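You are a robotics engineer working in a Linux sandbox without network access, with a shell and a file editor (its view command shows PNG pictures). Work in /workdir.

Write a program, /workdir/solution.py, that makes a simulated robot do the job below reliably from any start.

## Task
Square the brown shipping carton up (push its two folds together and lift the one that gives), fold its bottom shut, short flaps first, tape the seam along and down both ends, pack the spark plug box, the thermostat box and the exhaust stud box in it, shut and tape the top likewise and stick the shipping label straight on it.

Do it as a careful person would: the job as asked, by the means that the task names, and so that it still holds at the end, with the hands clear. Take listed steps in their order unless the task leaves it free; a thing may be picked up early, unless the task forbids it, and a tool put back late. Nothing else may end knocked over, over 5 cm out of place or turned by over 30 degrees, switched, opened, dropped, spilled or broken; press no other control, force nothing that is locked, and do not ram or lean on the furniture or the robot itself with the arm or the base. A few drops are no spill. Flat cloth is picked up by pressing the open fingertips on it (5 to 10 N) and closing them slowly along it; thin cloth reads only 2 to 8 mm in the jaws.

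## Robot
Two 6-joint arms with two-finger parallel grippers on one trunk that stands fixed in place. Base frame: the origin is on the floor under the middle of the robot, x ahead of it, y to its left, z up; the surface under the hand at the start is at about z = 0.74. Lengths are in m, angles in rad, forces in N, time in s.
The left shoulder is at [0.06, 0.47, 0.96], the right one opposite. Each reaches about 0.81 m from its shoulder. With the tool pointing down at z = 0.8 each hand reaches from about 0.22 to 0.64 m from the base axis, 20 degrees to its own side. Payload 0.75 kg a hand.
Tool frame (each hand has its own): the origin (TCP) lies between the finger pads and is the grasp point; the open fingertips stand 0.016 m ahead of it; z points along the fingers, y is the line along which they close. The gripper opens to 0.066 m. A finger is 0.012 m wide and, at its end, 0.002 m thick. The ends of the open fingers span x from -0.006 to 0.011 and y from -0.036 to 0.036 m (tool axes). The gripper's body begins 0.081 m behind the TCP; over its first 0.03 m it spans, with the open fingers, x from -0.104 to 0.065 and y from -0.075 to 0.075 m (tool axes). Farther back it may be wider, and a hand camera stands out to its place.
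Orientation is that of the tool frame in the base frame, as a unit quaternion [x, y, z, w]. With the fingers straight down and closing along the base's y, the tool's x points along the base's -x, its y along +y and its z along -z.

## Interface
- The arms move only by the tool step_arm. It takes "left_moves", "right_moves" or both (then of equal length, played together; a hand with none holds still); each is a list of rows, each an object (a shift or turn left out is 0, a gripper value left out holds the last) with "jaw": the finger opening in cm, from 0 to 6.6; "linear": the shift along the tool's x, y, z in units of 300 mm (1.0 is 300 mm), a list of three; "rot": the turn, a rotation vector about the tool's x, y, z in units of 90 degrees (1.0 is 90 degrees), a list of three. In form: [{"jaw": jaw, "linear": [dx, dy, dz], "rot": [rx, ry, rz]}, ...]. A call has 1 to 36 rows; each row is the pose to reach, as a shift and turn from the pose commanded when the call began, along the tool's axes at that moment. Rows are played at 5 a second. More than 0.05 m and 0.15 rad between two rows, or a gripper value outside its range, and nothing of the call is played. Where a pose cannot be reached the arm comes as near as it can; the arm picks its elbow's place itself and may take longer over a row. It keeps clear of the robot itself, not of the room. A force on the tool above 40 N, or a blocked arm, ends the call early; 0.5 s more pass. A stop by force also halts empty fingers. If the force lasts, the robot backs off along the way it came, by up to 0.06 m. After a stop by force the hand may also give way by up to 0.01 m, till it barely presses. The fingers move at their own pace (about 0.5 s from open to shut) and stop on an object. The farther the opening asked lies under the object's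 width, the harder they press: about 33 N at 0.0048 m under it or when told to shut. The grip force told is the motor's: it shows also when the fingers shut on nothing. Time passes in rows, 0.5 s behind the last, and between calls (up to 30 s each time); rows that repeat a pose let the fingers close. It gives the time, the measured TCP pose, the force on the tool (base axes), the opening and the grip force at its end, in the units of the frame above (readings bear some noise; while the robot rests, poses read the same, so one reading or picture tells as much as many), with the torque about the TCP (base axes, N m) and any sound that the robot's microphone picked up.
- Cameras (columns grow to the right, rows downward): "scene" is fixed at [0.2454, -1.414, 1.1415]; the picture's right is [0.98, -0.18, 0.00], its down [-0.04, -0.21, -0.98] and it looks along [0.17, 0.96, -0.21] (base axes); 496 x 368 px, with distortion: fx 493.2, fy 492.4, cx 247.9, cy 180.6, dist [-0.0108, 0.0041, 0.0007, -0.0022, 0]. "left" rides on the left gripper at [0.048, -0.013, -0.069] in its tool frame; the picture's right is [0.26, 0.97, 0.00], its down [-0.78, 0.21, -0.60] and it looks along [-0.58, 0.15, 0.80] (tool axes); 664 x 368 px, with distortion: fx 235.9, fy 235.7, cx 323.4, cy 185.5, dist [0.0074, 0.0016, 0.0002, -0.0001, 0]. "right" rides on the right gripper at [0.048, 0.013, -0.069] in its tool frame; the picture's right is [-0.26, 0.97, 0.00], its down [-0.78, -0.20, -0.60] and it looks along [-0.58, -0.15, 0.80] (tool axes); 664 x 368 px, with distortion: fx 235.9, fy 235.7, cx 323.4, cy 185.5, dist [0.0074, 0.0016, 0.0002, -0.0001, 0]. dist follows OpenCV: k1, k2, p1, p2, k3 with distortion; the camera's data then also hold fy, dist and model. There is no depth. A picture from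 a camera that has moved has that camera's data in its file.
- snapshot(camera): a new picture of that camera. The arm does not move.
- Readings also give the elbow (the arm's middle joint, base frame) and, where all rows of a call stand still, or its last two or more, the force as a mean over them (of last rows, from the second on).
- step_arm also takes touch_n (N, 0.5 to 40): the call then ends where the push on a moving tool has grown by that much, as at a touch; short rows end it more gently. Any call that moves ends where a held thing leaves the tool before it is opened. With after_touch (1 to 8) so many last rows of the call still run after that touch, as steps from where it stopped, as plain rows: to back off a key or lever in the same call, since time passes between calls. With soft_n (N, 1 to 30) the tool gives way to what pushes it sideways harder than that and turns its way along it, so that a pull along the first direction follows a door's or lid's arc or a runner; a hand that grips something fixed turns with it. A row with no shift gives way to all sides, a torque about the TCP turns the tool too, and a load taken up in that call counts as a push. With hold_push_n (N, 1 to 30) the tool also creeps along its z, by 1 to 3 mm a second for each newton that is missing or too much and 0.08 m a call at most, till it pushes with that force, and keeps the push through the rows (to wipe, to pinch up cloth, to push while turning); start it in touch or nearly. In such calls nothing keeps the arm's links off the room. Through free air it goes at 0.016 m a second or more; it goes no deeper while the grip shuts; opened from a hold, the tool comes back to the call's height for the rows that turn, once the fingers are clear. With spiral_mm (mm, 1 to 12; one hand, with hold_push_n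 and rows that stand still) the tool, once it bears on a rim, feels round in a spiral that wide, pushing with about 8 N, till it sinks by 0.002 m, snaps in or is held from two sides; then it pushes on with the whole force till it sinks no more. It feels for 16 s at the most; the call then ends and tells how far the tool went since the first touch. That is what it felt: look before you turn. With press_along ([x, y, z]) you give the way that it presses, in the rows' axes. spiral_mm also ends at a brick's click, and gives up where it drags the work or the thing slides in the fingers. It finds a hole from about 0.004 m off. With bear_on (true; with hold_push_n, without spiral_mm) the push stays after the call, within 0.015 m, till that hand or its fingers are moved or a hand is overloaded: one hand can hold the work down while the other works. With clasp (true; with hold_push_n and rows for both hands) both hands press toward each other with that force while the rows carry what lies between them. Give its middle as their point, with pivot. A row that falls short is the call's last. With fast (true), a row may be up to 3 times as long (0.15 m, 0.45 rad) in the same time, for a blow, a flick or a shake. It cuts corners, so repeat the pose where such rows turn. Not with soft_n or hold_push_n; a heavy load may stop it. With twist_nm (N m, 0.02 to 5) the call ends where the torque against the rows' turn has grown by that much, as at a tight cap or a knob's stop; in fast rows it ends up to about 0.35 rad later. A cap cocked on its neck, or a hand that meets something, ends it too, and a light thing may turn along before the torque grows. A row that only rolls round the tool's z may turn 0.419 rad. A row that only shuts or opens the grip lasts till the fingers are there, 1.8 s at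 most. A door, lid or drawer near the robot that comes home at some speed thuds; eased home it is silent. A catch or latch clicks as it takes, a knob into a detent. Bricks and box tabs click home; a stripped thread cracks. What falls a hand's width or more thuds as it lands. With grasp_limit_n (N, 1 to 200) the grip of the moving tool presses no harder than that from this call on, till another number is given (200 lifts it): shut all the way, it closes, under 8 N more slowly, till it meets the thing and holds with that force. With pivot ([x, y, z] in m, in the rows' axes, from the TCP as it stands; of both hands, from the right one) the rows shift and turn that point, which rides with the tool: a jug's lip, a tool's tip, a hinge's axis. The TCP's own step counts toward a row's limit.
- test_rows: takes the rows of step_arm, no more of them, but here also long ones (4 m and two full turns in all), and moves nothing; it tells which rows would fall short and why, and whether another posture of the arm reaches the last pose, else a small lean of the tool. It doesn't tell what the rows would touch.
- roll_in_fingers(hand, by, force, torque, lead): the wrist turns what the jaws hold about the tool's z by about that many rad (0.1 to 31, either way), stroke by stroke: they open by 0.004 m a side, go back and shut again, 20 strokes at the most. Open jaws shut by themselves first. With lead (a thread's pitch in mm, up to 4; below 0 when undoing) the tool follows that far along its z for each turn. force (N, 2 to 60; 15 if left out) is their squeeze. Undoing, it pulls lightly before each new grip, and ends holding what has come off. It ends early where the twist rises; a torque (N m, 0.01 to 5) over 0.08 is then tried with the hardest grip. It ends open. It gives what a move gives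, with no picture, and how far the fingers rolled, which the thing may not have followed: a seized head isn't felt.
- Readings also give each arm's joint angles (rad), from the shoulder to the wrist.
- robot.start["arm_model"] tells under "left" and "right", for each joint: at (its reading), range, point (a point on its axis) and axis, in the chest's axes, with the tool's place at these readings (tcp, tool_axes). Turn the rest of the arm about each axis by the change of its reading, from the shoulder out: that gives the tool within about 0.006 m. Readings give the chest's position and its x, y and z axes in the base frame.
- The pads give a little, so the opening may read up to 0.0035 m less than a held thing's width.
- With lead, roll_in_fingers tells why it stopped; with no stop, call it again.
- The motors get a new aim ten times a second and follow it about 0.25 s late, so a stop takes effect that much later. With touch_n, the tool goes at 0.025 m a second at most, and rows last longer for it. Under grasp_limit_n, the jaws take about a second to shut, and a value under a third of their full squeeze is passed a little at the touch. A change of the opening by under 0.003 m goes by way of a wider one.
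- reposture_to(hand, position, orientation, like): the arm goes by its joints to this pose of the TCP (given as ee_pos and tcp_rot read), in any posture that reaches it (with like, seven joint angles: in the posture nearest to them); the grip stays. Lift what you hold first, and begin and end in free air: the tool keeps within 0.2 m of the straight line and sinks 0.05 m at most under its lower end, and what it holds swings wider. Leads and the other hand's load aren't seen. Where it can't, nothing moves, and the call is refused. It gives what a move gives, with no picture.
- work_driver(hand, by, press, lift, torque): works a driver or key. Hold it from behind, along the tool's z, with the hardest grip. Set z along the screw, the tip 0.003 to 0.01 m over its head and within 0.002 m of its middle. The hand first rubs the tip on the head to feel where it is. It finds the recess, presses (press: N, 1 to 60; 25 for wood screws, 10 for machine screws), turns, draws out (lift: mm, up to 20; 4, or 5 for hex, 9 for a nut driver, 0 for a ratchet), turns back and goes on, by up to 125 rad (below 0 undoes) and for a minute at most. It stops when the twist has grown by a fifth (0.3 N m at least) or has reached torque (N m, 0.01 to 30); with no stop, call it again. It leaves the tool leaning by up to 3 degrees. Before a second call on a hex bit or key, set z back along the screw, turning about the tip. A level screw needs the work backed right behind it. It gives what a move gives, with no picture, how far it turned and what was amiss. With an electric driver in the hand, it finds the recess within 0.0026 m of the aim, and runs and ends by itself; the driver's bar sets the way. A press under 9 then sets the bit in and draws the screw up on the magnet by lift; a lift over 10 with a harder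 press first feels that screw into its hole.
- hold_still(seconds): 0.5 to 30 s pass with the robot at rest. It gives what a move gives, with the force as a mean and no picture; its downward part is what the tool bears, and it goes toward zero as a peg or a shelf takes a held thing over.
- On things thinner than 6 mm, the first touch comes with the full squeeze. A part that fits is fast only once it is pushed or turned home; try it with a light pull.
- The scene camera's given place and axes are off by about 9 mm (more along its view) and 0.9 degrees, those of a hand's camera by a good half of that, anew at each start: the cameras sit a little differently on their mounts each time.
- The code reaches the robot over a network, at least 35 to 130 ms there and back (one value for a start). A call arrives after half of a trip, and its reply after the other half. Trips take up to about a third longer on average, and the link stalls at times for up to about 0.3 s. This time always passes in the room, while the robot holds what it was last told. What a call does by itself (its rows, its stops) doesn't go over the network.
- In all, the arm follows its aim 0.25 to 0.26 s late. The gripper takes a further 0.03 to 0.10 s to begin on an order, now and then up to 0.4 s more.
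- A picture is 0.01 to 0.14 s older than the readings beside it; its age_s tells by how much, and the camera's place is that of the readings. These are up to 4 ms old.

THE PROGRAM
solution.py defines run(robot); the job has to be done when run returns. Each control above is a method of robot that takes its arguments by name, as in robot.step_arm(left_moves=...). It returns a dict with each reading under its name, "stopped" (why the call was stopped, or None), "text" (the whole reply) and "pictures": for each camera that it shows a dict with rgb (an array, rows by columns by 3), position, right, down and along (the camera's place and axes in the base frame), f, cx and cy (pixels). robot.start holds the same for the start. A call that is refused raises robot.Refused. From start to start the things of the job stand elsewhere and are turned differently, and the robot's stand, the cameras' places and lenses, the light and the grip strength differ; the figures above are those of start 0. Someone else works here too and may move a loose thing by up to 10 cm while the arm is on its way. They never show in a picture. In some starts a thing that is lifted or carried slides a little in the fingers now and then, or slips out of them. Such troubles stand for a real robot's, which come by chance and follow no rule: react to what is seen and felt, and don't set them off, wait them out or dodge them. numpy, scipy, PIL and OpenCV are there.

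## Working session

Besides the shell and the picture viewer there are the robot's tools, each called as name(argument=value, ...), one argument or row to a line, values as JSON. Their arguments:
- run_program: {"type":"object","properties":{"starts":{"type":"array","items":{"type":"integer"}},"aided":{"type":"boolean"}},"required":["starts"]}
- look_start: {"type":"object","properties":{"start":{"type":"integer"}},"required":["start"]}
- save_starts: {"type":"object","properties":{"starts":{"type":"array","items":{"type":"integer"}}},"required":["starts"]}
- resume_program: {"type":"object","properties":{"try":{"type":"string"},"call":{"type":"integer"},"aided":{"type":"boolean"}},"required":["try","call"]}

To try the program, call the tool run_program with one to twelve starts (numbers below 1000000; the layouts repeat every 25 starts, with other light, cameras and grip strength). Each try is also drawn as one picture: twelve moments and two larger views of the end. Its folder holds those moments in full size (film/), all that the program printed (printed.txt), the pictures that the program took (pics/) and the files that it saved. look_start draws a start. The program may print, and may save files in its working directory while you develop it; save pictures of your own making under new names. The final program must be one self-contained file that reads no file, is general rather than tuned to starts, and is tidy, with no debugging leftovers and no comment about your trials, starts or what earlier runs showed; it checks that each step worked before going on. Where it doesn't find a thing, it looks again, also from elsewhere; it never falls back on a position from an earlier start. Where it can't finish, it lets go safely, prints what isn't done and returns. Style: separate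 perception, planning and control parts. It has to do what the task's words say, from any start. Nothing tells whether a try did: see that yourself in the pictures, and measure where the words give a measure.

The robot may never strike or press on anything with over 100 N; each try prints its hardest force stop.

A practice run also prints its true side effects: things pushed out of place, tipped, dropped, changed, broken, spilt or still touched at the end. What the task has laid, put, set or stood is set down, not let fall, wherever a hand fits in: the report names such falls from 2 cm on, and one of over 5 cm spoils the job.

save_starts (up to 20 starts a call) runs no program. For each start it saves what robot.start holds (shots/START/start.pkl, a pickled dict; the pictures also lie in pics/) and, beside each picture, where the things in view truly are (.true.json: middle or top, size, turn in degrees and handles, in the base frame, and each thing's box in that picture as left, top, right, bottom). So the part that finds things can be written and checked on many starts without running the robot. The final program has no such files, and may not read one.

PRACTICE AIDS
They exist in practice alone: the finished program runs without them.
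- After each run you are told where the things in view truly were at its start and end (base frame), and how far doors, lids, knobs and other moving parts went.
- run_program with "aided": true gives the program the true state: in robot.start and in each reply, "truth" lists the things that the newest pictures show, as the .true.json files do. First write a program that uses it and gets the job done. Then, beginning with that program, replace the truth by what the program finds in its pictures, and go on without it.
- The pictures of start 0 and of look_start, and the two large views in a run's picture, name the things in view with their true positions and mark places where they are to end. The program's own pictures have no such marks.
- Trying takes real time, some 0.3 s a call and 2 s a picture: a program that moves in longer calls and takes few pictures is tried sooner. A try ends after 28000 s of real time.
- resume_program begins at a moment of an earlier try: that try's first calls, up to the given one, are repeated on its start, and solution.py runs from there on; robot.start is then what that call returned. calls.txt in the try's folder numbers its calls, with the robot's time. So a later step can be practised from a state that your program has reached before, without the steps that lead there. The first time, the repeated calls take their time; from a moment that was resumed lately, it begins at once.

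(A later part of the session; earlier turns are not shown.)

```bash
cd /workdir; cat src/p_job.py
```

```text
# =============================================================================
# The job
# =============================================================================

class Job:
    """The steps of the job. Each looks before it acts and checks its result, so that it can be tried again."""

    def __init__(self, robot):
        self.world = World()
        self.pilot = Pilot(robot, self.world)
        self.lookout = Lookout(self.pilot, self.world)
        self.left, self.right = self.arms = self.pilot.arms
        self.squaring_station = self.folding_station = self.taping_station = self.gun_home = None
        self.manoeuvres, self.packed = [], []
        self.squeeze = 0.022

    def steps(self):
        closing = [("fold the short flaps", self.fold_short_flaps), ("fold the long flaps", self.fold_long_flaps),
                   ("tape the seam", self.tape_seam)]
        return [("look over the table", self.lay_out), ("square the carton up", self.square_up),
                ("stand the carton up", self.stand_up), *((f"{what} of the bottom", step) for what, step in closing),
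                ("turn the carton over", self.turn_over), ("spread the top flaps", self.splay),
                *((f"pack the {name}", partial(self.pack, name)) for name in PACKING),
                *((f"{what} of the top", step) for what, step in closing), ("stick the label on", self.stick_label)]

    def insist(self, step, tries=4):
        for left in reversed(range(tries)):
            try:
                return step()
            except Failure as trouble:
                note("TROUBLE", trouble, where())
                self.withdraw()
                if not left:
                    raise

    def withdraw(self):
        """Draw the hands away from whatever they were doing."""
        self.pilot.halt()
        for arm in self.arms:
            with suppress(Failure):
                self.pilot.retreat([arm], 0.04, 0.03)

    # ---- making room

    def lay_out(self):
        self.lookout.survey()
        world, arms = self.world, self.arms
        self.gun_home = world.gun
        self.taping_station, taping = plan_taping_station(arms, world.table, world.furniture)
        self.folding_station, folding = plan_folding_station(arms, world.table, world.fixtures, self.taping_station)
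        self.squaring_station, squaring = plan_squaring_station(arms, world.table, world.fixtures, self.folding_station)
        self.manoeuvres = taping + folding + squaring
        probe("survey")

    def clear_table(self, manoeuvres):
        """Put aside the boxes that are in the way of these manoeuvres."""
        for _ in range(8):
            plan = plan_clearing(self.arms, self.world, manoeuvres, self.folding_station)
            if not plan:
                return
            name, grasp, place = plan
            grasp = grasp.adapted(self.lookout.goods(name))
            if grasp:
                self.take(name, grasp)
                self.set_down(grasp.arm, place.pose @ grasp.hold, HOVER, JAW_OPEN)
                self.world.goods[name] = place
                self.world.carried = None
                probe(name)
        raise Failure("the boxes do not stay out of the way")

    def take(self, name, grasp):
        pilot, arm = self.pilot, grasp.arm
        pilot.begin({arm: [grasp.pose + HOVER * EZ, grasp.pose]}, jaws={arm: JAW_OPEN}, within=0.003)
        seen = find_goods(name, [pilot.look(arm)], self.world.table)
        probe(name, seen)
        if seen and not grasp.adapted(seen):
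            self.world.goods[name] = seen
            raise Failure(f"the {name} has been moved")
        pilot.travel({arm: grasp.pose}, SLOW, within=0.002)
        pilot.grip({arm: 0.0})
        if abs(arm.opening - grasp.box.size[0]) > 0.007:
            pilot.grip({arm: JAW_OPEN})
            raise Failure(f"the fingers missed the {name}")
        self.world.carried = name
        pilot.move({arm: grasp.pose + HOVER * EZ})
        arm.load = Block(grasp.hold.inverse(), grasp.box.size + 0.01).spheres

    def set_down(self, arm, pose, height, jaw):
        self.pilot.go({arm: [pose + height * EZ, pose]}, within=0.003)
        self.pilot.travel({arm: pose + 0.045 * EZ}, BRISK, within=0.002)
        self.pilot.move({arm: pose}, SLOW)
        self.pilot.grip({arm: jaw})
        arm.load = Spheres()
        self.pilot.move({arm: [pose @ Pose(-0.025 * EZ), pose + height * EZ]})

    # ---- erecting the carton

    def place_flat_carton(self):
        """Slide the flat carton to where both hands can work on it; gives its pose."""
        world, pilot, flat = self.world, self.pilot, self.lookout.calibration.carton
        for _ in range(7):
            self.clear_table(self.manoeuvres + list(slidings(self.arms, world, flat, self.squaring_station)))
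            flat = self.lookout.flat_carton(flat)
            shift, turn = flat.gap(self.squaring_station)
            if shift < 0.02 and turn < 5 * DEG:
                return flat
            plan = plan_sliding(self.arms, world, flat, self.squaring_station)
            pilot.begin(plan.ways, jaws=plan.jaws)
            self.lookout.confirm_carton(plan.ways)
            if isinstance(plan, Shifting):
                self.bear(plan, 0.008, [(1, SLOW)])
                pilot.retreat(self.arms, 0.0, 0.05)
            else:
                arm, way = plan.arm, plan.ways[plan.arm]
                pilot.travel({arm: way[1] + 0.012 * EZ}, BRISK, within=0.002)
                pilot.queue({arm: [way[1], plan.push(0)]}, SLOW)
                pilot.move({arm: plan.push}, SLOW)
                pilot.move({arm: [plan.push(1, 0.015), way[-1]]})
            flat = plan.goal
        raise Failure("the flat carton does not slide into place")

    def square_up(self):
        pilot, (left, right) = self.pilot, self.arms
        flat = self.place_flat_carton()
        plan = Squaring(self.arms, flat)
        pilot.begin(plan.ways, jaws=plan.jaws)
        self.lookout.confirm_carton([left])
        left_height, right_height = pilot.touch_table({left: plan.stop(0.011, 0), right: plan.push(0.014, 0)})
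        pilot.move({left: plan.stop(0.001, left_height - 0.001)}, CREEP)
        pilot.travel({right: plan.push(0.008, right_height + 0.008)}, CREEP, within=0.001)
        pilot.move({right: plan.push(-0.011, right_height + 0.009)}, CREEP)
        met = flat.local(right.pose(plan.LIFTING_TIP))[0] - FLAT_HALF
        probe("state", "met", round(met, 4), round(left_height, 4), round(right_height, 4))
        felt = Squaring(self.arms, flat @ Pose((met, 0, right_height)))
        self.squeeze += 0.003
        pilot.move({right: felt.push(-self.squeeze, 0.019)}, CREEP / 2)
        probe("state", "squeezed")
        for start, end in pairwise(vec(6, 20, 45, 75, 94) * DEG):
            pilot.move({left: plan.stop(0.001, left_height + 0.002 * min(1.5, end) - 0.001, end),
                        right: span(partial(felt.lift, squeeze=self.squeeze), start, end)}, SLOW)
            probe("state", "lift")
        pilot.queue({right: span(lambda lean: felt.lift(94 * DEG, lean=lean), 0, 31 * DEG)}, SLOW)
        pilot.move({right: felt.bend(0)}, CREEP)
        pilot.queue({left: plan.ways[left][-1]})
        for stage in range(5):
            pilot.move({right: span(felt.bend, stage, stage + 1)}, SLOW)
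            probe("state", "bend")
        pilot.retreat([right], 0.0, 0.06)
        if self.lookout.carton(Squaring.result(flat)).skew < 50 * DEG:
            raise Failure("the carton has not stayed open")

    def stand_up(self):
        pilot, carton = self.pilot, self.world.carton
        plan = plan_standing(self.arms, self.world.fixtures, carton, self.folding_station)
        arm, way = plan.arm, plan.ways[plan.arm]
        pilot.begin(plan.ways, jaws=plan.jaws)
        self.lookout.confirm_carton([arm])
        pilot.travel({arm: way[1]}, SLOW, within=0.002)
        pilot.queue({arm: plan.hold(0)}, SLOW, jaws={arm: 0.012})
        pilot.grip({arm: 0.0})
        probe("state", "pinched", arm.name, arm.opening)
        try:
            pilot.move({arm: plan.hold})
            pilot.move({arm: plan.hold(1) - 0.013 * EZ}, CREEP)
            probe("state", "stood")
        finally:
            pilot.grip({arm: 0.04})
        pilot.move({arm: way[-1]})
        if not self.lookout.carton(plan.carton_at(1).resting()).upright:
            raise Failure("the carton does not stand")

    # ---- moving it between the hands

    def bear(self, plan, squeeze, legs):
        """Clasp the carton, take it through the plan's stages, each leg at its speed, and let go."""
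        gap, start = self.pilot.clasp(plan, squeeze), 0
        probe("state", "clasped", round(gap, 4))
        for end, speed in legs:
            self.pilot.move({arm: span(partial(plan.clasp, arm, gap=gap), start, end) for arm in self.arms}, speed)
            probe("state", "borne")
            start = end
        self.pilot.move({arm: plan.ways[arm][-1] for arm in self.arms}, SLOW)

    def bring_to(self, station, within=0.02):
        """Carry the upright carton to a station, unless it is there; gives the carton."""
        for _ in range(3):
            carton = self.world.carton
            shift, turn = station_of(carton).gap(station)
            if max(shift, 0.2 * turn) < within:
                return carton
            plan = carrying(self.arms, carton, station)
            self.pilot.begin(plan.ways, jaws=plan.jaws)
            self.lookout.confirm_carton([self.left])
            self.bear(plan, 0.01, [(1, SLOW)])
            self.lookout.carton(plan.cartons[-1].resting())
        raise Failure("the carton does not follow the hands")

    def turn_over(self):
        plan = turning_over(self.arms, self.bring_to(self.taping_station, 0.03), self.folding_station)
        self.pilot.begin(plan.ways, jaws=plan.jaws)
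        self.lookout.confirm_carton([self.left])
        self.bear(plan, 0.016, [(1, SLOW), (5, BRISK), (6, CREEP)])
        if self.lookout.carton(plan.cartons[-1].turned_over().resting()).flaps[1].min() < 75 * DEG:
            raise Failure("the carton has not turned over")

    # ---- flaps

    def swing_flaps(self, plan, start, end, rounds=0):
        paths = {arm: span(partial(plan.push, arm), start, end) for arm in self.arms}
        self.pilot.press(paths, rounds) if rounds else self.pilot.move(paths, SLOW)
        probe("state", "swing", round(end / DEG))

    def reach_flaps(self, plan):
        self.pilot.begin(plan.ways, jaws=plan.jaws)
        self.lookout.confirm_carton([self.left])
        self.pilot.travel({arm: way[1] for arm, way in plan.ways.items()}, BRISK, within=0.002)

    def fold_short_flaps(self):
        carton = self.bring_to(self.folding_station, 0.03)
        plan = ShortFolding(self.arms, carton)
        self.reach_flaps(plan)
        self.pilot.queue({arm: plan.push(arm, 0) for arm in self.arms}, SLOW)
        self.swing_flaps(plan, 0, np.pi / 2, 2)
        self.swing_flaps(plan, np.pi / 2, plan.OVERBEND, 2)
        self.swing_flaps(plan, plan.OVERBEND, 70 * DEG)
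        self.pilot.retreat(self.arms, 0.06, 0.0)
        self.lookout.carton(Carton(carton.pose, np.pi / 2, carton.flaps).folded(np.pi / 2, carton.flaps[0, 0]))

    def fold_long_flaps(self):
        carton = self.bring_to(self.folding_station, 0.03)
        plan = LongFolding(self.arms, carton)
        self.reach_flaps(plan)
        for start, end in pairwise((plan.start, 0, 100 * DEG, 40 * DEG)):
            self.swing_flaps(plan, start, end)
        self.pilot.retreat(self.arms, 0.0, 0.04)
        if self.lookout.carton(carton.folded(np.pi / 2, 40 * DEG)).flaps[0].min() < 25 * DEG:
            raise Failure("a long flap has sprung open")

    def splay(self):
        carton = self.bring_to(self.folding_station)
        plan = Splaying(self.arms, carton)
        self.reach_flaps(plan)
        self.pilot.queue({arm: plan.push(arm, 0) for arm in self.arms}, SLOW)
        self.swing_flaps(plan, 0, plan.OVERBEND, 1)
        self.swing_flaps(plan, plan.OVERBEND, -30 * DEG)
        self.pilot.retreat(self.arms, 0.0, 0.05)
        if self.lookout.carton(carton.folded(0, plan.REST)).flaps[0, ::2].max() > -35 * DEG:
            raise Failure("a long flap has not stayed out")

    # ---- packing

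    def pack(self, name):
        world = self.world
        box = self.lookout.goods(name)
        plan = plan_packing(self.arms[:1], box, name, world.carton, world.obstacles(box))
        if not plan:
            self.clear_table(self.manoeuvres)
            raise Failure(f"the {name} could not be packed from where it was")
        grasp, pose = plan
        self.take(name, grasp)
        self.set_down(grasp.arm, pose, 0.16, box.size[0] + 0.008)
        del world.goods[name]
        world.carried = None
        seen = find_goods(name, [self.pilot.look(grasp.arm)], world.table, 2 * BOARD)
        probe(name, seen, "packed")

    # ---- taping

    def tape_seam(self):
        plan = Taping(self.arms, self.bring_to(self.taping_station, 0.015))
        self.take_gun(plan)
        try:
            self.lay_tape(plan)
        finally:
            self.return_gun()
        cover, tails = self.lookout.tape()
        note("TAPE", cover, tails)

    def take_gun(self, plan):
        pilot, arm = self.pilot, self.right
        pose = self.lookout.gun() @ Taping.GRIP
        pilot.go({arm: [pose @ Pose(-0.06 * EZ), pose]}, jaws={arm: 0.044}, bend=plan.postures[arm][1])
        pilot.look(arm)
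        pilot.travel({arm: pose}, SLOW, within=0.001)
        pilot.grip({arm: 0.0})
        probe("state", "gun", arm.opening)
        if abs(arm.opening - 0.022) > 0.004:
            pilot.grip({arm: 0.044})
            raise Failure("the fingers missed the tape gun's handle")
        pilot.move({arm: pose + 0.06 * EZ}, SLOW)
        arm.load, self.gun_home, self.world.gun = GUN.at(Taping.GRIP.inverse()), self.world.gun, None

    def return_gun(self):
        pilot, arm, pose = self.pilot, self.right, self.gun_home @ Taping.GRIP
        pilot.begin({arm: [pose + 0.07 * EZ, pose]}, BRISK, bend=arm.bend)
        pilot.move({arm: pose + 0.04 * EZ}, SLOW)
        with suppress(Blocked):
            pilot.move({arm: pose + 0.001 * EZ}, CREEP / 2, touch_n=15)
        probe("state", "gun down", (arm.pose.p - pose.p).round(3))
        pilot.grip({arm: 0.044})
        arm.load, self.world.gun = Spheres(), self.gun_home
        pilot.move({arm: arm.aim @ Pose(-0.05 * EZ)}, SLOW)

    def lay_tape(self, plan):
        pilot, (left, right) = self.pilot, self.arms
        pilot.go({right: plan.ways[right]}, BRISK, within=0.002)
        plan = Taping(self.arms, self.world.carton, self.lookout.gun_in_hand(plan))
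        pilot.go({left: plan.ways[left]}, within=0.002)
        pilot.move({left: plan.hold_flaps(0)}, SLOW)
        pilot.grip({left: 0.04})
        pilot.press({left: span(plan.hold_flaps, 0, -0.003)}, 3)
        self.world.carton = self.world.carton.folded(np.pi / 2, np.pi / 2)
        pilot.travel({right: plan.roller(*plan.START)}, SLOW, within=0.002)
        pilot.heard = ""
        self.roll(plan, plan.UP_AND_OVER)
        pilot.retreat([left], 0.03, 0.02)
        pilot.go(plan.steadying.ways, jaws=plan.steadying.jaws, within=0.002)
        pilot.press({left: span(plan.steady, 0.02, 0)}, 3)
        self.roll(plan, plan.ALONG, SLOW)
        height = self.roll(plan, plan.OVER_THE_EDGE)
        x, z, lean = plan.OVER_THE_EDGE[-1]
        while height > 3 - plan.TAIL and z > -plan.TAIL:
            z -= min(12, height + plan.TAIL)
            height = self.roll(plan, [(x, z, lean)])
        self.roll(plan, plan.CUT + plan.AWAY[:1])
        pilot.move({right: plan.roller(*plan.AWAY[1])})
        pilot.retreat([left], 0.0, 0.03)

    def roll(self, plan, stations, speed=CREEP):
        """Take the roller through stations, steering it back onto the seam; gives its height over the top in mm."""
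        for station in stations:
            aside = 0.8 * np.clip(self.right.lag @ plan.top.R[:, 1], -0.012, 0.012)
            self.pilot.move({self.right: plan.roller(*station) + aside * plan.top.R[:, 1]}, speed)
            probe("roller", plan, station)
        return 1000 * plan.top.local((self.right.pose @ plan.grip.inverse()).p)[2]

    # ---- the label

    def stick_label(self):
        pilot, world = self.pilot, self.world
        peeling, plan = plan_labelling(self.arms, world, self.lookout.label_on_feeder())
        holder, wiper, way = peeling.arm, plan.wiper, peeling.ways[peeling.arm]
        pilot.begin(peeling.ways, jaws=peeling.jaws, within=0.002)
        pilot.look(holder)
        pilot.travel({holder: way[1]}, SLOW, within=0.001)
        pilot.grip({holder: 0.0})
        pilot.move({holder: way[2:]}, CREEP)
        pilot.look(holder)
        holder.load = Block(peeling.hold.inverse() @ Pose(-0.02 * EZ), LABEL.size + 0.04 * EZ).spheres
        pilot.go(plan.ways, BRISK, jaws=plan.jaws, within=0.001)
        pilot.look(holder)
        pilot.look(wiper)
        pilot.move({holder: [plan.lay(-0.022, 0.045), plan.lay(-0.031, 0.025), plan.lay(-0.035, 0.008)]}, CREEP)
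        pilot.travel({wiper: plan.wipe(0.035, 0.015)}, within=0.002)
        pilot.move({wiper: plan.wipe(0.035, -0.003)}, CREEP)
        pilot.move({wiper: plan.wipe(0.01, -0.003)}, CREEP)
        holder.load = Spheres()
        pilot.move({holder: plan.lay(-0.035, 0.012)}, CREEP, jaws={holder: 0.008})
        pilot.queue({holder: plan.lay(-0.07, 0.016)}, CREEP)
        pilot.move({holder: plan.ways[holder][-1]})
        pilot.move({wiper: plan.wipe(-0.044, -0.003)}, CREEP)
        pilot.move({wiper: [plan.wipe(-0.044, 0.02), plan.wipe(0.11, 0.08)]})
        probe("label", find_label(self.lookout.watch(plan.spot.p, [wiper], 0.22, dip=85 * DEG), plan.spot), plan.spot)
        pilot.begin({})
```

```bash
cd /workdir; cat src/a_head.py src/a_shape.py src/f_world.py
```

```text
"""Erect, tape, pack, close and label a shipping carton with two arms.

Parts: geometry and kinematics, perception, planning, control, and the job's steps.
Lengths are in metres and angles in radians, in the robot's base frame.
"""
from contextlib import suppress
from functools import cached_property, lru_cache, partial
from itertools import islice, pairwise, product

import cv2
import numpy as np
from scipy.ndimage import binary_fill_holes, map_coordinates
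from scipy.optimize import least_squares
from scipy.sparse.csgraph import dijkstra
from scipy.spatial.transform import Rotation

# =============================================================================
# Geometry
# =============================================================================

DEG = np.pi / 180
EX, EY, EZ = np.eye(3)
TABLE = 0.74

# The carton: inside length and width, board, the creases' distance from its middle, flaps.
LENGTH, WIDTH, BOARD = 0.22, 0.15, 0.0035
LONG_CREASE, SHORT_CREASE, FLAP, SLOT = 0.0507, 0.0468, 0.0763, 0.003


def vec(*values):
    return np.array(values, float)


def unit(v):
    v = np.asarray(v, float)
    return v / np.linalg.norm(v)


def wrap(angle, period=2 * np.pi):
    return (angle + period / 2) % period - period / 2


def rot_x(a):
    c, s = np.cos(a), np.sin(a)
    return np.array([[1, 0, 0], [0, c, -s], [0, s, c]])


def rot_y(a):
    c, s = np.cos(a), np.sin(a)
    return np.array([[c, 0, s], [0, 1, 0], [-s, 0, c]])


def rot_z(a):
    c, s = np.cos(a), np.sin(a)
    return np.array([[c, -s, 0], [s, c, 0], [0, 0, 1]])


def rot(vector):
    return cv2.Rodrigues(np.array(vector, float))[0]


def rot_vector(matrix):
    return Rotation.from_matrix(matrix).as_rotvec()


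def axes(z, x=None, y=None):
    """The frame with this z whose x (or y) is nearest to the one given."""
    z = unit(z)
    y = unit(np.cross(z, np.cross(y, z) if x is None else x))
    return np.column_stack([np.cross(y, z), y, z])


def heading(v):
    return np.arctan2(v[1], v[0])


def direction(azimuth, dip=0.0):
    return vec(np.cos(azimuth) * np.cos(dip), np.sin(azimuth) * np.cos(dip), -np.sin(dip))


class Pose:
    """A rigid placement; calling it maps local points to the outer frame."""

    def __init__(self, p=(0, 0, 0), R=None):
        self.p = np.array(p, float)
        self.R = np.eye(3) if R is None else R

    def __call__(self, points):
        return np.asarray(points, float) @ self.R.T + self.p

    def __matmul__(self, other):
        return Pose(self(other.p), self.R @ other.R)

    def __add__(self, shift):
        return Pose(self.p + shift, self.R)

    def __sub__(self, shift):
        return Pose(self.p - shift, self.R)

    def inverse(self):
        return Pose(-self.p @ self.R, self.R.T)

    def local(self, points):
        return (np.asarray(points, float) - self.p) @ self.R

    def toward(self, other, share):
        turn = rot_vector(self.R.T @ other.R)
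        return Pose(self.p + share * (other.p - self.p), self.R @ rot(share * turn))

    def gap(self, other):
        cosine = (np.trace(self.R.T @ other.R) - 1) / 2
        return np.linalg.norm(other.p - self.p), np.arccos(np.clip(cosine, -1, 1))

    @property
    def yaw(self):
        return heading(self.R[:, 0])


def on_table(x, y, yaw, height=0.0):
    return Pose((x, y, TABLE + height), rot_z(yaw))


def stride(a, b):
    shift, turn = a.gap(b)
    return max(shift, turn * TURN_RADIUS)


def polyline(poses):
    marks = np.cumsum([0] + [stride(a, b) + 1e-9 for a, b in zip(poses, poses[1:])])

    def path(share):
        at = np.interp(share * marks[-1], marks, np.arange(len(poses)))
        k = min(int(at), len(poses) - 2)
        return poses[k].toward(poses[k + 1], at - k)
    return path


def span(function, start, end):
    """The path along which a function's argument goes from start to end."""
    return lambda share: function(start + share * (end - start))


class Failure(Exception):
    """A step of the job could not be done."""


CUBE = np.mgrid[0:2, 0:2, 0:2].reshape(3, -1).T - 0.5
CUBE_EDGES = np.array([p for p in product((-3, -1, 1, 3), repeat=3) if np.abs(p).sum() > 6]) / 6


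class Block:
    """A cuboid: the pose of its middle and its size."""

    def __init__(self, pose, size):
        self.pose, self.size = pose, np.array(size, float)

    @property
    def corners(self):
        return self.pose(CUBE * self.size)

    @property
    def edges(self):
        return self.pose(CUBE_EDGES * self.size)

    def at(self, pose):
        return Block(pose @ self.pose, self.size)

    @property
    def spheres(self):
        """Spheres that roughly fill it."""
        radius = np.clip(self.size.min() / 2, 0.002, 0.01)
        steps = [np.linspace(-1, 1, int(np.ceil(side / 0.035)) + (side > 0.01)) * max(0, side / 2 - radius) for side in self.size]
        return Spheres([(*point, radius) for point in product(*steps)]).at(self.pose)

    def hides(self, eye, points):
        """Whether it stands between the eye and each of the points."""
        start = self.pose.local(eye)
        run = self.pose.local(points) - start + 1e-12
        near, far = np.sort([(-self.size / 2 - start) / run, (self.size / 2 - start) / run], axis=0)
        return np.maximum(near.max(-1), 0) < np.minimum(far.min(-1), 0.97)

    def distance(self, points):
        out = np.abs(self.pose.local(points)) - self.size / 2
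        return np.linalg.norm(np.maximum(out, 0), axis=-1) + np.minimum(out.max(-1), 0)


class Spheres:
    """Spheres, as rows of x, y, z and radius, that together cover a thing."""

    def __init__(self, *rows):
        self.rows = np.vstack([np.zeros((0, 4)), *rows])
        self.centres, self.radii = self.rows[:, :3], self.rows[:, 3]

    def at(self, pose):
        return Spheres(np.column_stack([pose(self.centres), self.radii]))

    def distance(self, points):
        return (np.linalg.norm(points[..., None, :] - self.centres, axis=-1) - self.radii).min(-1)

    def gaps(self, obstacles):
        return np.array([(obstacle.distance(self.centres) - self.radii).min() for obstacle in obstacles])


def standing(place, size):
    return Block(on_table(*place, size[2] / 2), size)


def cylinder(x, y, radius, *heights):
    return np.array([vec(x, y, z) + radius * direction(a) for z in heights for a in np.arange(0, 360, 15) * DEG])


class Carton:
    """The carton about its middle: x along its length, z along the tube. Its walls 0 to 3 face -y, +x, +y and -x;
    skew is the angle between the first two, and flaps holds the folding angles at the +z end and at the -z end."""

    def __init__(self, pose, skew=np.pi / 2, flaps=np.zeros((2, 4))):
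        self.pose, self.skew, self.flaps = pose, skew, np.array(flaps, float)

    def wall(self, k):
        """The middle of a wall's inner face: x along it, y inward, z along the tube."""
        across = vec(np.cos(self.skew), np.sin(self.skew), 0)
        middle = (-across * WIDTH, EX * LENGTH, across * WIDTH, -EX * LENGTH)[k] / 2
        return self.pose @ Pose(middle, rot_z(k // 2 * np.pi + k % 2 * self.skew))

    def flap(self, k, end=0, angle=None):
        """The middle of a flap's crease: x along it, y out of the flap's inner face, z toward its edge."""
        angle = self.flaps[end, k] if angle is None else angle
        crease = Pose(EZ * (SHORT_CREASE if k % 2 else LONG_CREASE), rot_x(-angle))
        return self.wall(k) @ Pose(R=rot_y(np.pi * end)) @ crease

    def panels(self):
        """The four walls, then the flaps of both ends, as Blocks."""
        spans, heights = (LENGTH, WIDTH) * 2, (2 * LONG_CREASE, 2 * SHORT_CREASE) * 2
        walls = [Block(self.wall(k) @ Pose(-EY * BOARD / 2), (spans[k], BOARD, heights[k])) for k in range(4)]
        return walls + [Block(self.flap(k, end) @ Pose((0, -BOARD / 2, FLAP / 2)), (spans[k] - 2 * SLOT, BOARD, FLAP))
                        for end in (0, 1) for k in range(4)]

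    def moved(self, pose):
        return Carton(pose, self.skew, self.flaps)

    def folded(self, short, long):
        return Carton(self.pose, self.skew, [(long, short) * 2, self.flaps[1]])

    def resting(self, gap=0.0):
        """Lowered or raised until it rests on the table."""
        return self.moved(self.pose + (TABLE + gap - min(panel.corners[:, 2].min() for panel in self.panels())) * EZ)

    def turned_over(self):
        """The same carton, described with its ends swapped."""
        return Carton(self.pose @ Pose(R=rot_x(np.pi)), np.pi - self.skew, self.flaps[::-1, [2, 1, 0, 3]])

    @property
    def upright(self):
        return self.pose.R[2, 2] > 0.9

    @property
    def top(self):
        return self.pose @ Pose((LONG_CREASE + BOARD) * EZ)



class World:
    """What is known of the things on the table. The tape gun is not listed while held, nor a box once packed."""

    def __init__(self):
        self.table = self.leaflet = self.feeder = self.gun = self.carton = self.carried = None
        self.goods = {}

    @property
    def furniture(self):
        return ROBOT_STAND + [thing for thing in (self.leaflet, self.feeder and FEEDER.at(self.feeder)) if thing]

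    @property
    def fixtures(self):
        """The things that are to stay where they are."""
        return self.furniture + ([GUN.at(self.gun)] if self.gun else [])

    def obstacles(self, but=None, carton=None):
        if not self.carton:
            return ROBOT_STAND + UNSEEN
        goods = [box for name, box in self.goods.items() if box is not but and name != self.carried]
        return [TABLE_TOP, LABEL.at(self.feeder), *self.fixtures, *(carton or self.carton).panels(), *goods]
```

```bash
cd /workdir; cat src/m_ctrl.py src/n_look.py
```

```text
# =============================================================================
# Control
# =============================================================================

ROW_TIME, ROWS_A_CALL = 0.2, 36
FAST, BRISK, SLOW, CREEP = 0.2, 0.12, 0.06, 0.025
TURN_RADIUS, LEAST_BEND = 0.3, 0.07


class Blocked(Failure):
    """A move was stopped or fell short."""


class Arm:
    """One arm's aim and the command that leads its soft, sticking joints there."""

    def __init__(self, name, start):
        self.name = name
        self.chain = Chain(name, start)
        self.read(start)
        self.jaw = JAW_OPEN
        self.load = Spheres()
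        self.lead = np.array([[-2.5, -50, -7, -3, -3.5, -2], [2.5, 11, 7, 3, 3.5, 2]]) * 1e-3
        self.aim_where_it_is()

    def read(self, reply):
        self.reading = six(reply[self.name + "_joint angles"])
        self.read_pose = Pose(reply[self.name + "_ee_pos"], Rotation.from_quat(reply[self.name + "_tcp_rot"]).as_matrix())
        self.force = np.array(reply[self.name + "_wrist_force"])
        self.opening = reply[self.name + "_gripper_width"]

    def aim_where_it_is(self):
        self.sent = self.queued = self.read_pose
        self.goal = self.reading.copy()
        self.sense = np.zeros(6)

    @property
    def pose(self):
        return self.chain.tool(self.reading + self.chain.errors[:6])

    @property
    def joints(self):
        return self.goal + self.chain.errors[:6]

    @property
    def aim(self):
        return self.chain.tool(self.joints)

    @property
    def lag(self):
        return self.aim.p - self.pose.p

    def _lead_scale(self):
        """Lifting the shoulder takes the more lead the farther out the wrist is."""
        scale = np.ones((2, 6))
        scale[0, 1] = np.hypot(*(self.chain.links(self.goal)[1] - self.chain.shoulder)[:2])
        return scale

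    def command(self, joints):
        """Take these joint angles as the aim; gives the pose to command for them."""
        goal = joints - self.chain.errors[:6]
        self.sense = np.clip(self.sense + (goal - self.goal) / 0.0012, -1, 1)
        self.goal = goal
        back, forth = self.lead * self._lead_scale()
        return self.chain.tool(goal + back + (forth - back) * (self.sense + 1) / 2) - self.chain.errors[12:]

    def learn(self, gain):
        """After a move in free air, adapt the leads to how far the joints have stayed behind."""
        behind, scale = np.clip(self.goal - self.reading, -0.03, 0.03), self._lead_scale()
        for j in np.flatnonzero(np.abs(self.sense) > 0.9):
            way = int(self.sense[j] > 0)
            self.lead[way, j] += gain * behind[j] / scale[way, j]
            if j > 2:
                self.lead[1 - way, j] += 0.7 * gain * behind[j]

    @property
    def bend(self):
        return np.sign(self.joints[4])

    def track(self, path):
        """A path as a function from its share to joint angles. It is a Route, a Pose to reach in a straight line,
        a list of such Poses, or a function from the share to a Pose, which is joined from the present aim."""
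        if isinstance(path, Route):
            return path
        if isinstance(path, (Pose, list)):
            path = polyline([self.aim] + (path if isinstance(path, list) else [path]))
        bend, offset = self.bend, self.aim.p - path(0).p
        return lambda share: self.reach(path(share) + (1 - share) * offset, bend)

    def reach(self, pose, bend):
        joints = self.chain.solve(pose, bend)
        if joints is None:
            raise Failure(f"the {self.name} arm cannot reach {np.round(pose.p, 3)}")
        return joints

    def ready_for(self, poses, bend=None):
        """Joint angles for the first pose, in a posture from which the further ones can follow."""
        if not bend or self.chain.ease(poses, bend) == -np.inf:
            ease, bend = self.chain.best_bend(poses, self.bend)
            if ease == -np.inf:
                raise Failure(f"the {self.name} arm cannot work at {np.round(poses[0].p, 3)}")
        return self.reach(poses[0], bend)


class Controller:
    """Plays paths of true tool poses on the robot and takes its pictures."""

    def __init__(self, robot):
        self.robot = robot
        self.left, self.right = self.arms = [Arm(name, robot.start) for name in ("left", "right")]
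        self.rows = []
        self.heard = ""

    def _call(self, control, **arguments):
        try:
            reply = control(**arguments)
        except self.robot.Refused as refusal:
            self.halt()
            raise Failure(str(refusal)) from None
        for arm in self.arms:
            arm.read(reply)
        self.heard += str(reply.get("heard", ""))
        return reply

    def halt(self):
        self.rows = []
        for arm in self.arms:
            arm.aim_where_it_is()

    def look(self, arm):
        self.play()
        return View(self.robot.snapshot(camera=arm.name)["pictures"][arm.name], arm.chain, arm.reading)

    def queue(self, paths, speed=BRISK, jaws=None):
        """Add rows for paths that run together, {arm: path}, easing in and out."""
        tracks = {arm: arm.track(path) for arm, path in paths.items()}
        shares = np.linspace(0, 1, 49)
        steps = np.full(48, 1e-9)
        for arm, track in tracks.items():
            joints = np.array([track(share) for share in shares])
            if np.abs(np.diff(np.vstack([arm.joints, joints]), axis=0)).max() > 0.7:
                raise Failure(f"the {arm.name} wrist would have to flip")
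            poses = [arm.chain.tool(q) for q in joints]
            steps = np.max([steps, [stride(a, b) for a, b in zip(poses, poses[1:])],
                            0.15 * np.abs(np.diff(joints, axis=0)).max(1)], 0)
        marks = np.concatenate([[0], np.cumsum(steps)])
        count = int(np.ceil(marks[-1] / (speed * ROW_TIME))) + (2 if marks[-1] > 0.012 else 0)
        pace = np.minimum(1, np.minimum(np.arange(1, count + 1) / 2, np.arange(count, 0, -1) ** 1.5 / 6))
        for arm, jaw in (jaws or {}).items():
            arm.jaw = jaw
        for share in np.interp(np.cumsum(pace) / pace.sum() * marks[-1], marks, shares):
            self._add_row({arm: self._command(arm, track(share)) for arm, track in tracks.items()})

    def _command(self, arm, joints):
        """Rows cannot take the wrist through its straight position, so it hops over that."""
        bend = joints[4] - arm.chain.errors[4]
        joints[4] += np.copysign(max(abs(bend), LEAST_BEND), bend) - bend
        if bend * arm.goal[4] < 0:
            self._reposture(arm, joints)
        return arm.command(joints)

    def _reposture(self, arm, joints):
        self.play()
        pose = arm.sent = arm.queued = arm.command(joints)
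        self._call(self.robot.reposture_to, hand=arm.name, position=pose.p.tolist(), like=np.insert(arm.goal, 2, 0).tolist(),
                   orientation=Rotation.from_matrix(pose.R).as_quat().tolist())

    def _add_row(self, commands):
        gaps = [arm.queued.gap(pose) for arm, pose in commands.items()]
        parts = 1 + int(max([max(shift / 0.049, turn / 0.148) for shift, turn in gaps], default=0))
        for k in range(parts, 0, -1):
            for arm, pose in commands.items():
                arm.queued = arm.queued.toward(pose, 1 / k)
            self.rows.append([(arm.queued, arm.jaw) for arm in self.arms])

    def play(self, **options):
        """Play the queued rows."""
        rows, self.rows = self.rows, []
        while rows:
            call, rows = rows[:ROWS_A_CALL], rows[ROWS_A_CALL:]
            moves = {}
            for arm, column in zip(self.arms, zip(*call)):
                steps = [(arm.sent.inverse() @ pose, jaw) for pose, jaw in column]
                moves[arm.name + "_moves"] = [{"jaw": round(100 * jaw, 3), "linear": (step.p / 0.3).tolist(),
                                               "rot": (rot_vector(step.R) / (90 * DEG)).tolist()} for step, jaw in steps]
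            reply = self._call(self.robot.step_arm, **moves, **options)
            for arm, (pose, _) in zip(self.arms, call[-1]):
                arm.sent = pose
            trouble = reply["stopped"] or next((reply[key] for key in reply if "out of reach" in key), None)
            if trouble:
                self.halt()
                raise Blocked(trouble)

    def move(self, paths, speed=BRISK, jaws=None, **options):
        self.queue(paths, speed, jaws)
        self.play(**options)

    def travel(self, paths, speed=FAST, jaws=None, within=None):
        """A move through free air; with a tolerance, it is corrected until the tools are within it."""
        self.move(paths, speed, jaws)
        for _ in range(3):
            for arm in paths:
                arm.learn(0.8 if within else 0.4)
            paths = [arm for arm in paths if within and arm.pose.gap(arm.aim)[0] > within]
            if not paths:
                break
            for arm in paths:
                behind = arm.goal - arm.reading
                arm.sense = np.where(np.abs(behind) > 0.002, np.sign(behind), arm.sense)
            self._add_row({arm: arm.command(arm.joints) for arm in paths})
            self.play()

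    def press(self, paths, rounds, speed=SLOW):
        """A move against a load. The aim keeps its lead on the path, and gains as much as the tool stays behind."""
        leads = {arm: arm.aim.p - path(0).p for arm, path in paths.items()}
        self.move({arm: lambda share, arm=arm: paths[arm](share) + leads[arm] for arm in paths}, speed)
        for _ in range(rounds):
            self.move({arm: path(1) + np.clip(arm.lag, -0.025, 0.025) for arm, path in paths.items()}, CREEP)

    def grip(self, jaws, **options):
        for arm, jaw in jaws.items():
            arm.jaw = jaw
        self._add_row({})
        self._add_row({})
        self.play(**options)


class Pilot(Controller):
    """Takes the hands from place to place, round the things of the world."""

    def __init__(self, robot, world):
        super().__init__(robot)
        self.world = world

    def go(self, ways, speed=FAST, jaws=None, within=None, bend=None):
        """Bring each arm to the first of its poses, {arm: poses}, in a posture that suits them all."""
        for arm, jaw in (jaws or {}).items():
            arm.jaw = jaw
        goals = {arm: arm.ready_for(poses, bend) for arm, poses in ways.items()}
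        for stage in plan_routes(self.arms, goals, self.world.obstacles()):
            self.travel(stage, speed, within=within)

    def begin(self, ways, speed=FAST, jaws=None, within=None, bend=None):
        """Like go, with an idle arm taken out of the way."""
        self.go({**{arm: [rest_pose(arm.chain)] for arm in self.arms}, **ways}, speed, jaws, within, bend)

    def retreat(self, arms, back, up):
        """Draw the tools back along their axes and up, or as much of that as they can."""
        for share in (1, 0.6, 0.3):
            goals = {arm: arm.aim + share * (up * EZ - back * arm.aim.R[:, 2]) for arm in arms}
            if all(arm.chain.ease([arm.aim, goal], arm.bend) > -np.inf for arm, goal in goals.items()):
                return self.move(goals)

    def touch_table(self, poses):
        """Lower the fingertips onto the table at these poses; gives how much higher than planned each met it."""
        self.travel({arm: pose + 0.014 * EZ for arm, pose in poses.items()}, BRISK, within=0.001)
        self.move({arm: pose - 0.005 * EZ for arm, pose in poses.items()}, CREEP)
        return [(arm.pose.p - pose.p)[2] for arm, pose in poses.items()]

    def clasp(self, plan, squeeze):
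        """Close both hands on a thing until together they stay this far behind their aims; gives the aims' gap."""
        self.travel({arm: plan.clasp(arm, 0, 0.012) + 0.008 * EZ for arm in self.arms}, BRISK, within=0.002)
        self.queue({arm: plan.clasp(arm, 0, 0.01) for arm in self.arms}, SLOW)
        inward, gap = unit(plan.clasp(self.left, 0, 0).p - plan.clasp(self.left, 0, 0.01).p), 0.003 - squeeze / 2
        for _ in range(6):
            self.move({arm: plan.clasp(arm, 0, gap) for arm in self.arms}, CREEP)
            missing = squeeze - (self.left.lag - self.right.lag) @ inward
            if abs(missing) < 0.0025:
                return gap
            gap -= missing / 2
        raise Failure("the carton is not between the hands")


# =============================================================================
# Looking: the hands' cameras are brought to where they see what is wanted
# =============================================================================

class Lookout:
    """Takes the pictures that keep the World up to date."""

    def __init__(self, pilot, world):
        self.pilot, self.world = pilot, world
        self.left, self.right = self.arms = pilot.arms
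        self.calibration = None

    def look_from(self, poses):
        self.pilot.go({arm: [pose] for arm, pose in poses.items()}, jaws=dict.fromkeys(poses, JAW_OPEN))
        return [self.pilot.look(arm) for arm in poses]

    def watch(self, target, arms, distance=0.33, azimuth=None, dip=68 * DEG):
        obstacles = self.world.obstacles() + [arm_spheres(arm, arm.joints) for arm in self.arms if arm not in arms]
        return self.look_from({arm: plan_view(arm, target, distance, obstacles, azimuth, dip) for arm in arms})

    def overview(self, roll=0.0):
        """Pictures of the whole table from above, left and right by turns."""
        return [view for y in (0.45, 0.2) for view in self.look_from(
            {arm: Pose((0.34, y * arm.chain.side - 0.07, 1.07), pointing(0, 104 * DEG, roll * arm.chain.side)) for arm in self.arms})]

    def search(self, what, find, views):
        """What a finder makes of these pictures or, failing that, of more that are taken all over the table."""
        places = [(self.left, 0.42, 0.28), (self.right, 0.45, -0.55), (self.left, 0.5, 0.05), (self.left, 0.3, 0.1),
                  (self.right, 0.5, -0.2), (self.right, 0.3, -0.2), (self.right, 0.45, 0.0)]
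        found = find(views)
        while found is None and places:
            arm, x, y = places.pop(0)
            found = find(self.watch(vec(x, y, TABLE), [arm], dip=85 * DEG))
        if found is None:
            raise Failure(f"the {what} is nowhere to be seen")
        return found

    def calibrate(self):
        """Fit the arms' errors to views of the flat carton; gives the views."""
        for roll in (0.0, 0.6, -0.6):
            self.calibration = calibration = Calibration([arm.chain for arm in self.arms])
            views = self.overview(roll)
            place = find_flat_carton(views[1::2])
            if place is None:
                continue
            calibration.places.append(place)
            for view in views[1:]:
                calibration.add(view)
            for arm in self.arms:
                target = vec(np.clip(place[0], 0.37, 0.46), max(place[1], -0.25) + 0.03 * arm.chain.side, TABLE)
                for pose in calibration_poses(arm.chain, target, 6):
                    self.pilot.begin({arm: [pose]})
                    views.append(self.pilot.look(arm))
                    calibration.add(views[-1])
                calibration.fingers.append(match_fingers([view for view in views if view.chain is arm.chain]))
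            fits = calibration.solve()
            note("calibration", fits.round(2))
            good = [found.view.chain for (found, _), fit in zip(calibration.outlines, fits) if fit > 0.6]
            if min(good.count(arm.chain) for arm in self.arms) >= 4:
                return views
        raise Failure("the flat carton is not seen well enough")

    def survey(self):
        world, views = self.world, self.calibrate()
        near = self.look_from({self.left: Pose((0.36, 0.22, 1.0), pointing(-20 * DEG, 100 * DEG)),
                               self.right: Pose((0.38, -0.52, 1.0), pointing(0, 108 * DEG))})
        views += near
        table = world.table = find_table(views)
        world.leaflet = find_leaflet(views, table)
        world.gun = self.search("tape gun", partial(find_gun, table=table), near[1:])
        world.feeder = self.search("label feeder", partial(find_feeder, table=table), views)
        for name in GOODS:
            world.goods[name] = self.search(name, partial(find_goods, name, table=table), views)
        world.carton = lying_carton(self.calibration.carton, 2 * DEG)

    def flat_carton(self, expected, views=None):
        """The pose of the flat carton, which should lie about as expected."""
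        self.calibration.places.append(vec(*expected.p[:2], expected.yaw))
        self.world.carton = lying_carton(expected, 2 * DEG)
        flat = self.search("flat carton", lambda views: self.calibration.carton if self.calibration.relocate(views) else None,
                           views or self.watch(expected.p, self.arms, 0.32, dip=72 * DEG))
        self.world.carton = lying_carton(flat, 2 * DEG)
        probe("flat")
        return flat

    def carton(self, *guesses):
        """The carton as it is now. It should be like one of the guesses, or as it was."""
        guesses = [*guesses, self.world.carton]
        self.world.carton = guesses[0]
        target = vec(*guesses[0].pose.p[:2], guesses[0].pose.p[2] - 0.02)
        for distance, dip in ((0.35, 62), (0.42, 72), (0.36, 50)):
            found = track_carton(self.watch(target, self.arms, distance, dip=dip * DEG), guesses, self.world.gun)
            if found:
                self.world.carton = found
                probe("carton")
                return found
        raise Failure("the carton is not recognised")

    def confirm_carton(self, arms):
        """A last look before the hands touch the carton, in case somebody has moved it."""
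        carton = self.world.carton
        silhouettes = carton_silhouettes([self.pilot.look(arm) for arm in arms], carton, self.world.gun)
        probe("confirm", [np.mean(s.misfit([panel.edges for panel in carton.panels()]) > 20).round(2) for s in silhouettes])

    def goods(self, name):
        """One of the small boxes, looked at anew from close by."""
        place = self.world.goods[name].pose.p
        arm = min(self.arms, key=lambda arm: np.linalg.norm(arm.chain.shoulder - place) - 0.1 * arm.chain.side)
        box = self.search(name, partial(find_goods, name, table=self.world.table), self.watch(place, [arm], 0.25, dip=85 * DEG))
        self.world.goods[name] = box
        probe(name)
        return box

    def gun(self):
        views = self.watch(self.world.gun((-0.15, 0.04, 0)), [self.right], 0.3, azimuth=0.0, dip=104 * DEG)
        self.world.gun = self.search("tape gun", partial(find_gun, table=self.world.table), views)
        probe("gun")
        return self.world.gun

    def gun_in_hand(self, plan):
        """The tool's pose in the frame of the gun that it holds."""
        expected = self.right.pose @ plan.grip.inverse()
        views = self.watch(expected((-0.08, 0.04, 0)), [self.left], 0.3, azimuth=plan.top.yaw, dip=50 * DEG)
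        gun = track_gun(views + [self.pilot.look(self.right)], expected)
        probe("held gun", gun, expected)
        return (gun or expected).inverse() @ self.right.pose

    def tape(self):
        """The share of the upper seam that is taped, and how far the tape runs down each end."""
        carton = self.carton()
        obstacles, yaw = self.world.obstacles(), carton.pose.yaw
        views = self.look_from({arm: plan_view(arm, carton.top((-0.1 * arm.chain.side, 0, -0.03)), 0.22, obstacles, azimuth, 60 * DEG)
                                for arm, azimuth in zip(self.arms, (yaw, yaw + np.pi - 0.4))})
        return measure_tape(views, carton)

    def label_on_feeder(self):
        world = self.world
        views = self.watch(world.feeder(LABEL.pose.p), [self.left], 0.24, dip=75 * DEG)
        world.feeder = self.search("label feeder", partial(find_feeder, table=world.table), views)
        label = self.search("label", partial(find_label, expected=world.feeder @ LABEL.pose), views)
        probe("label", label)
        return label
```

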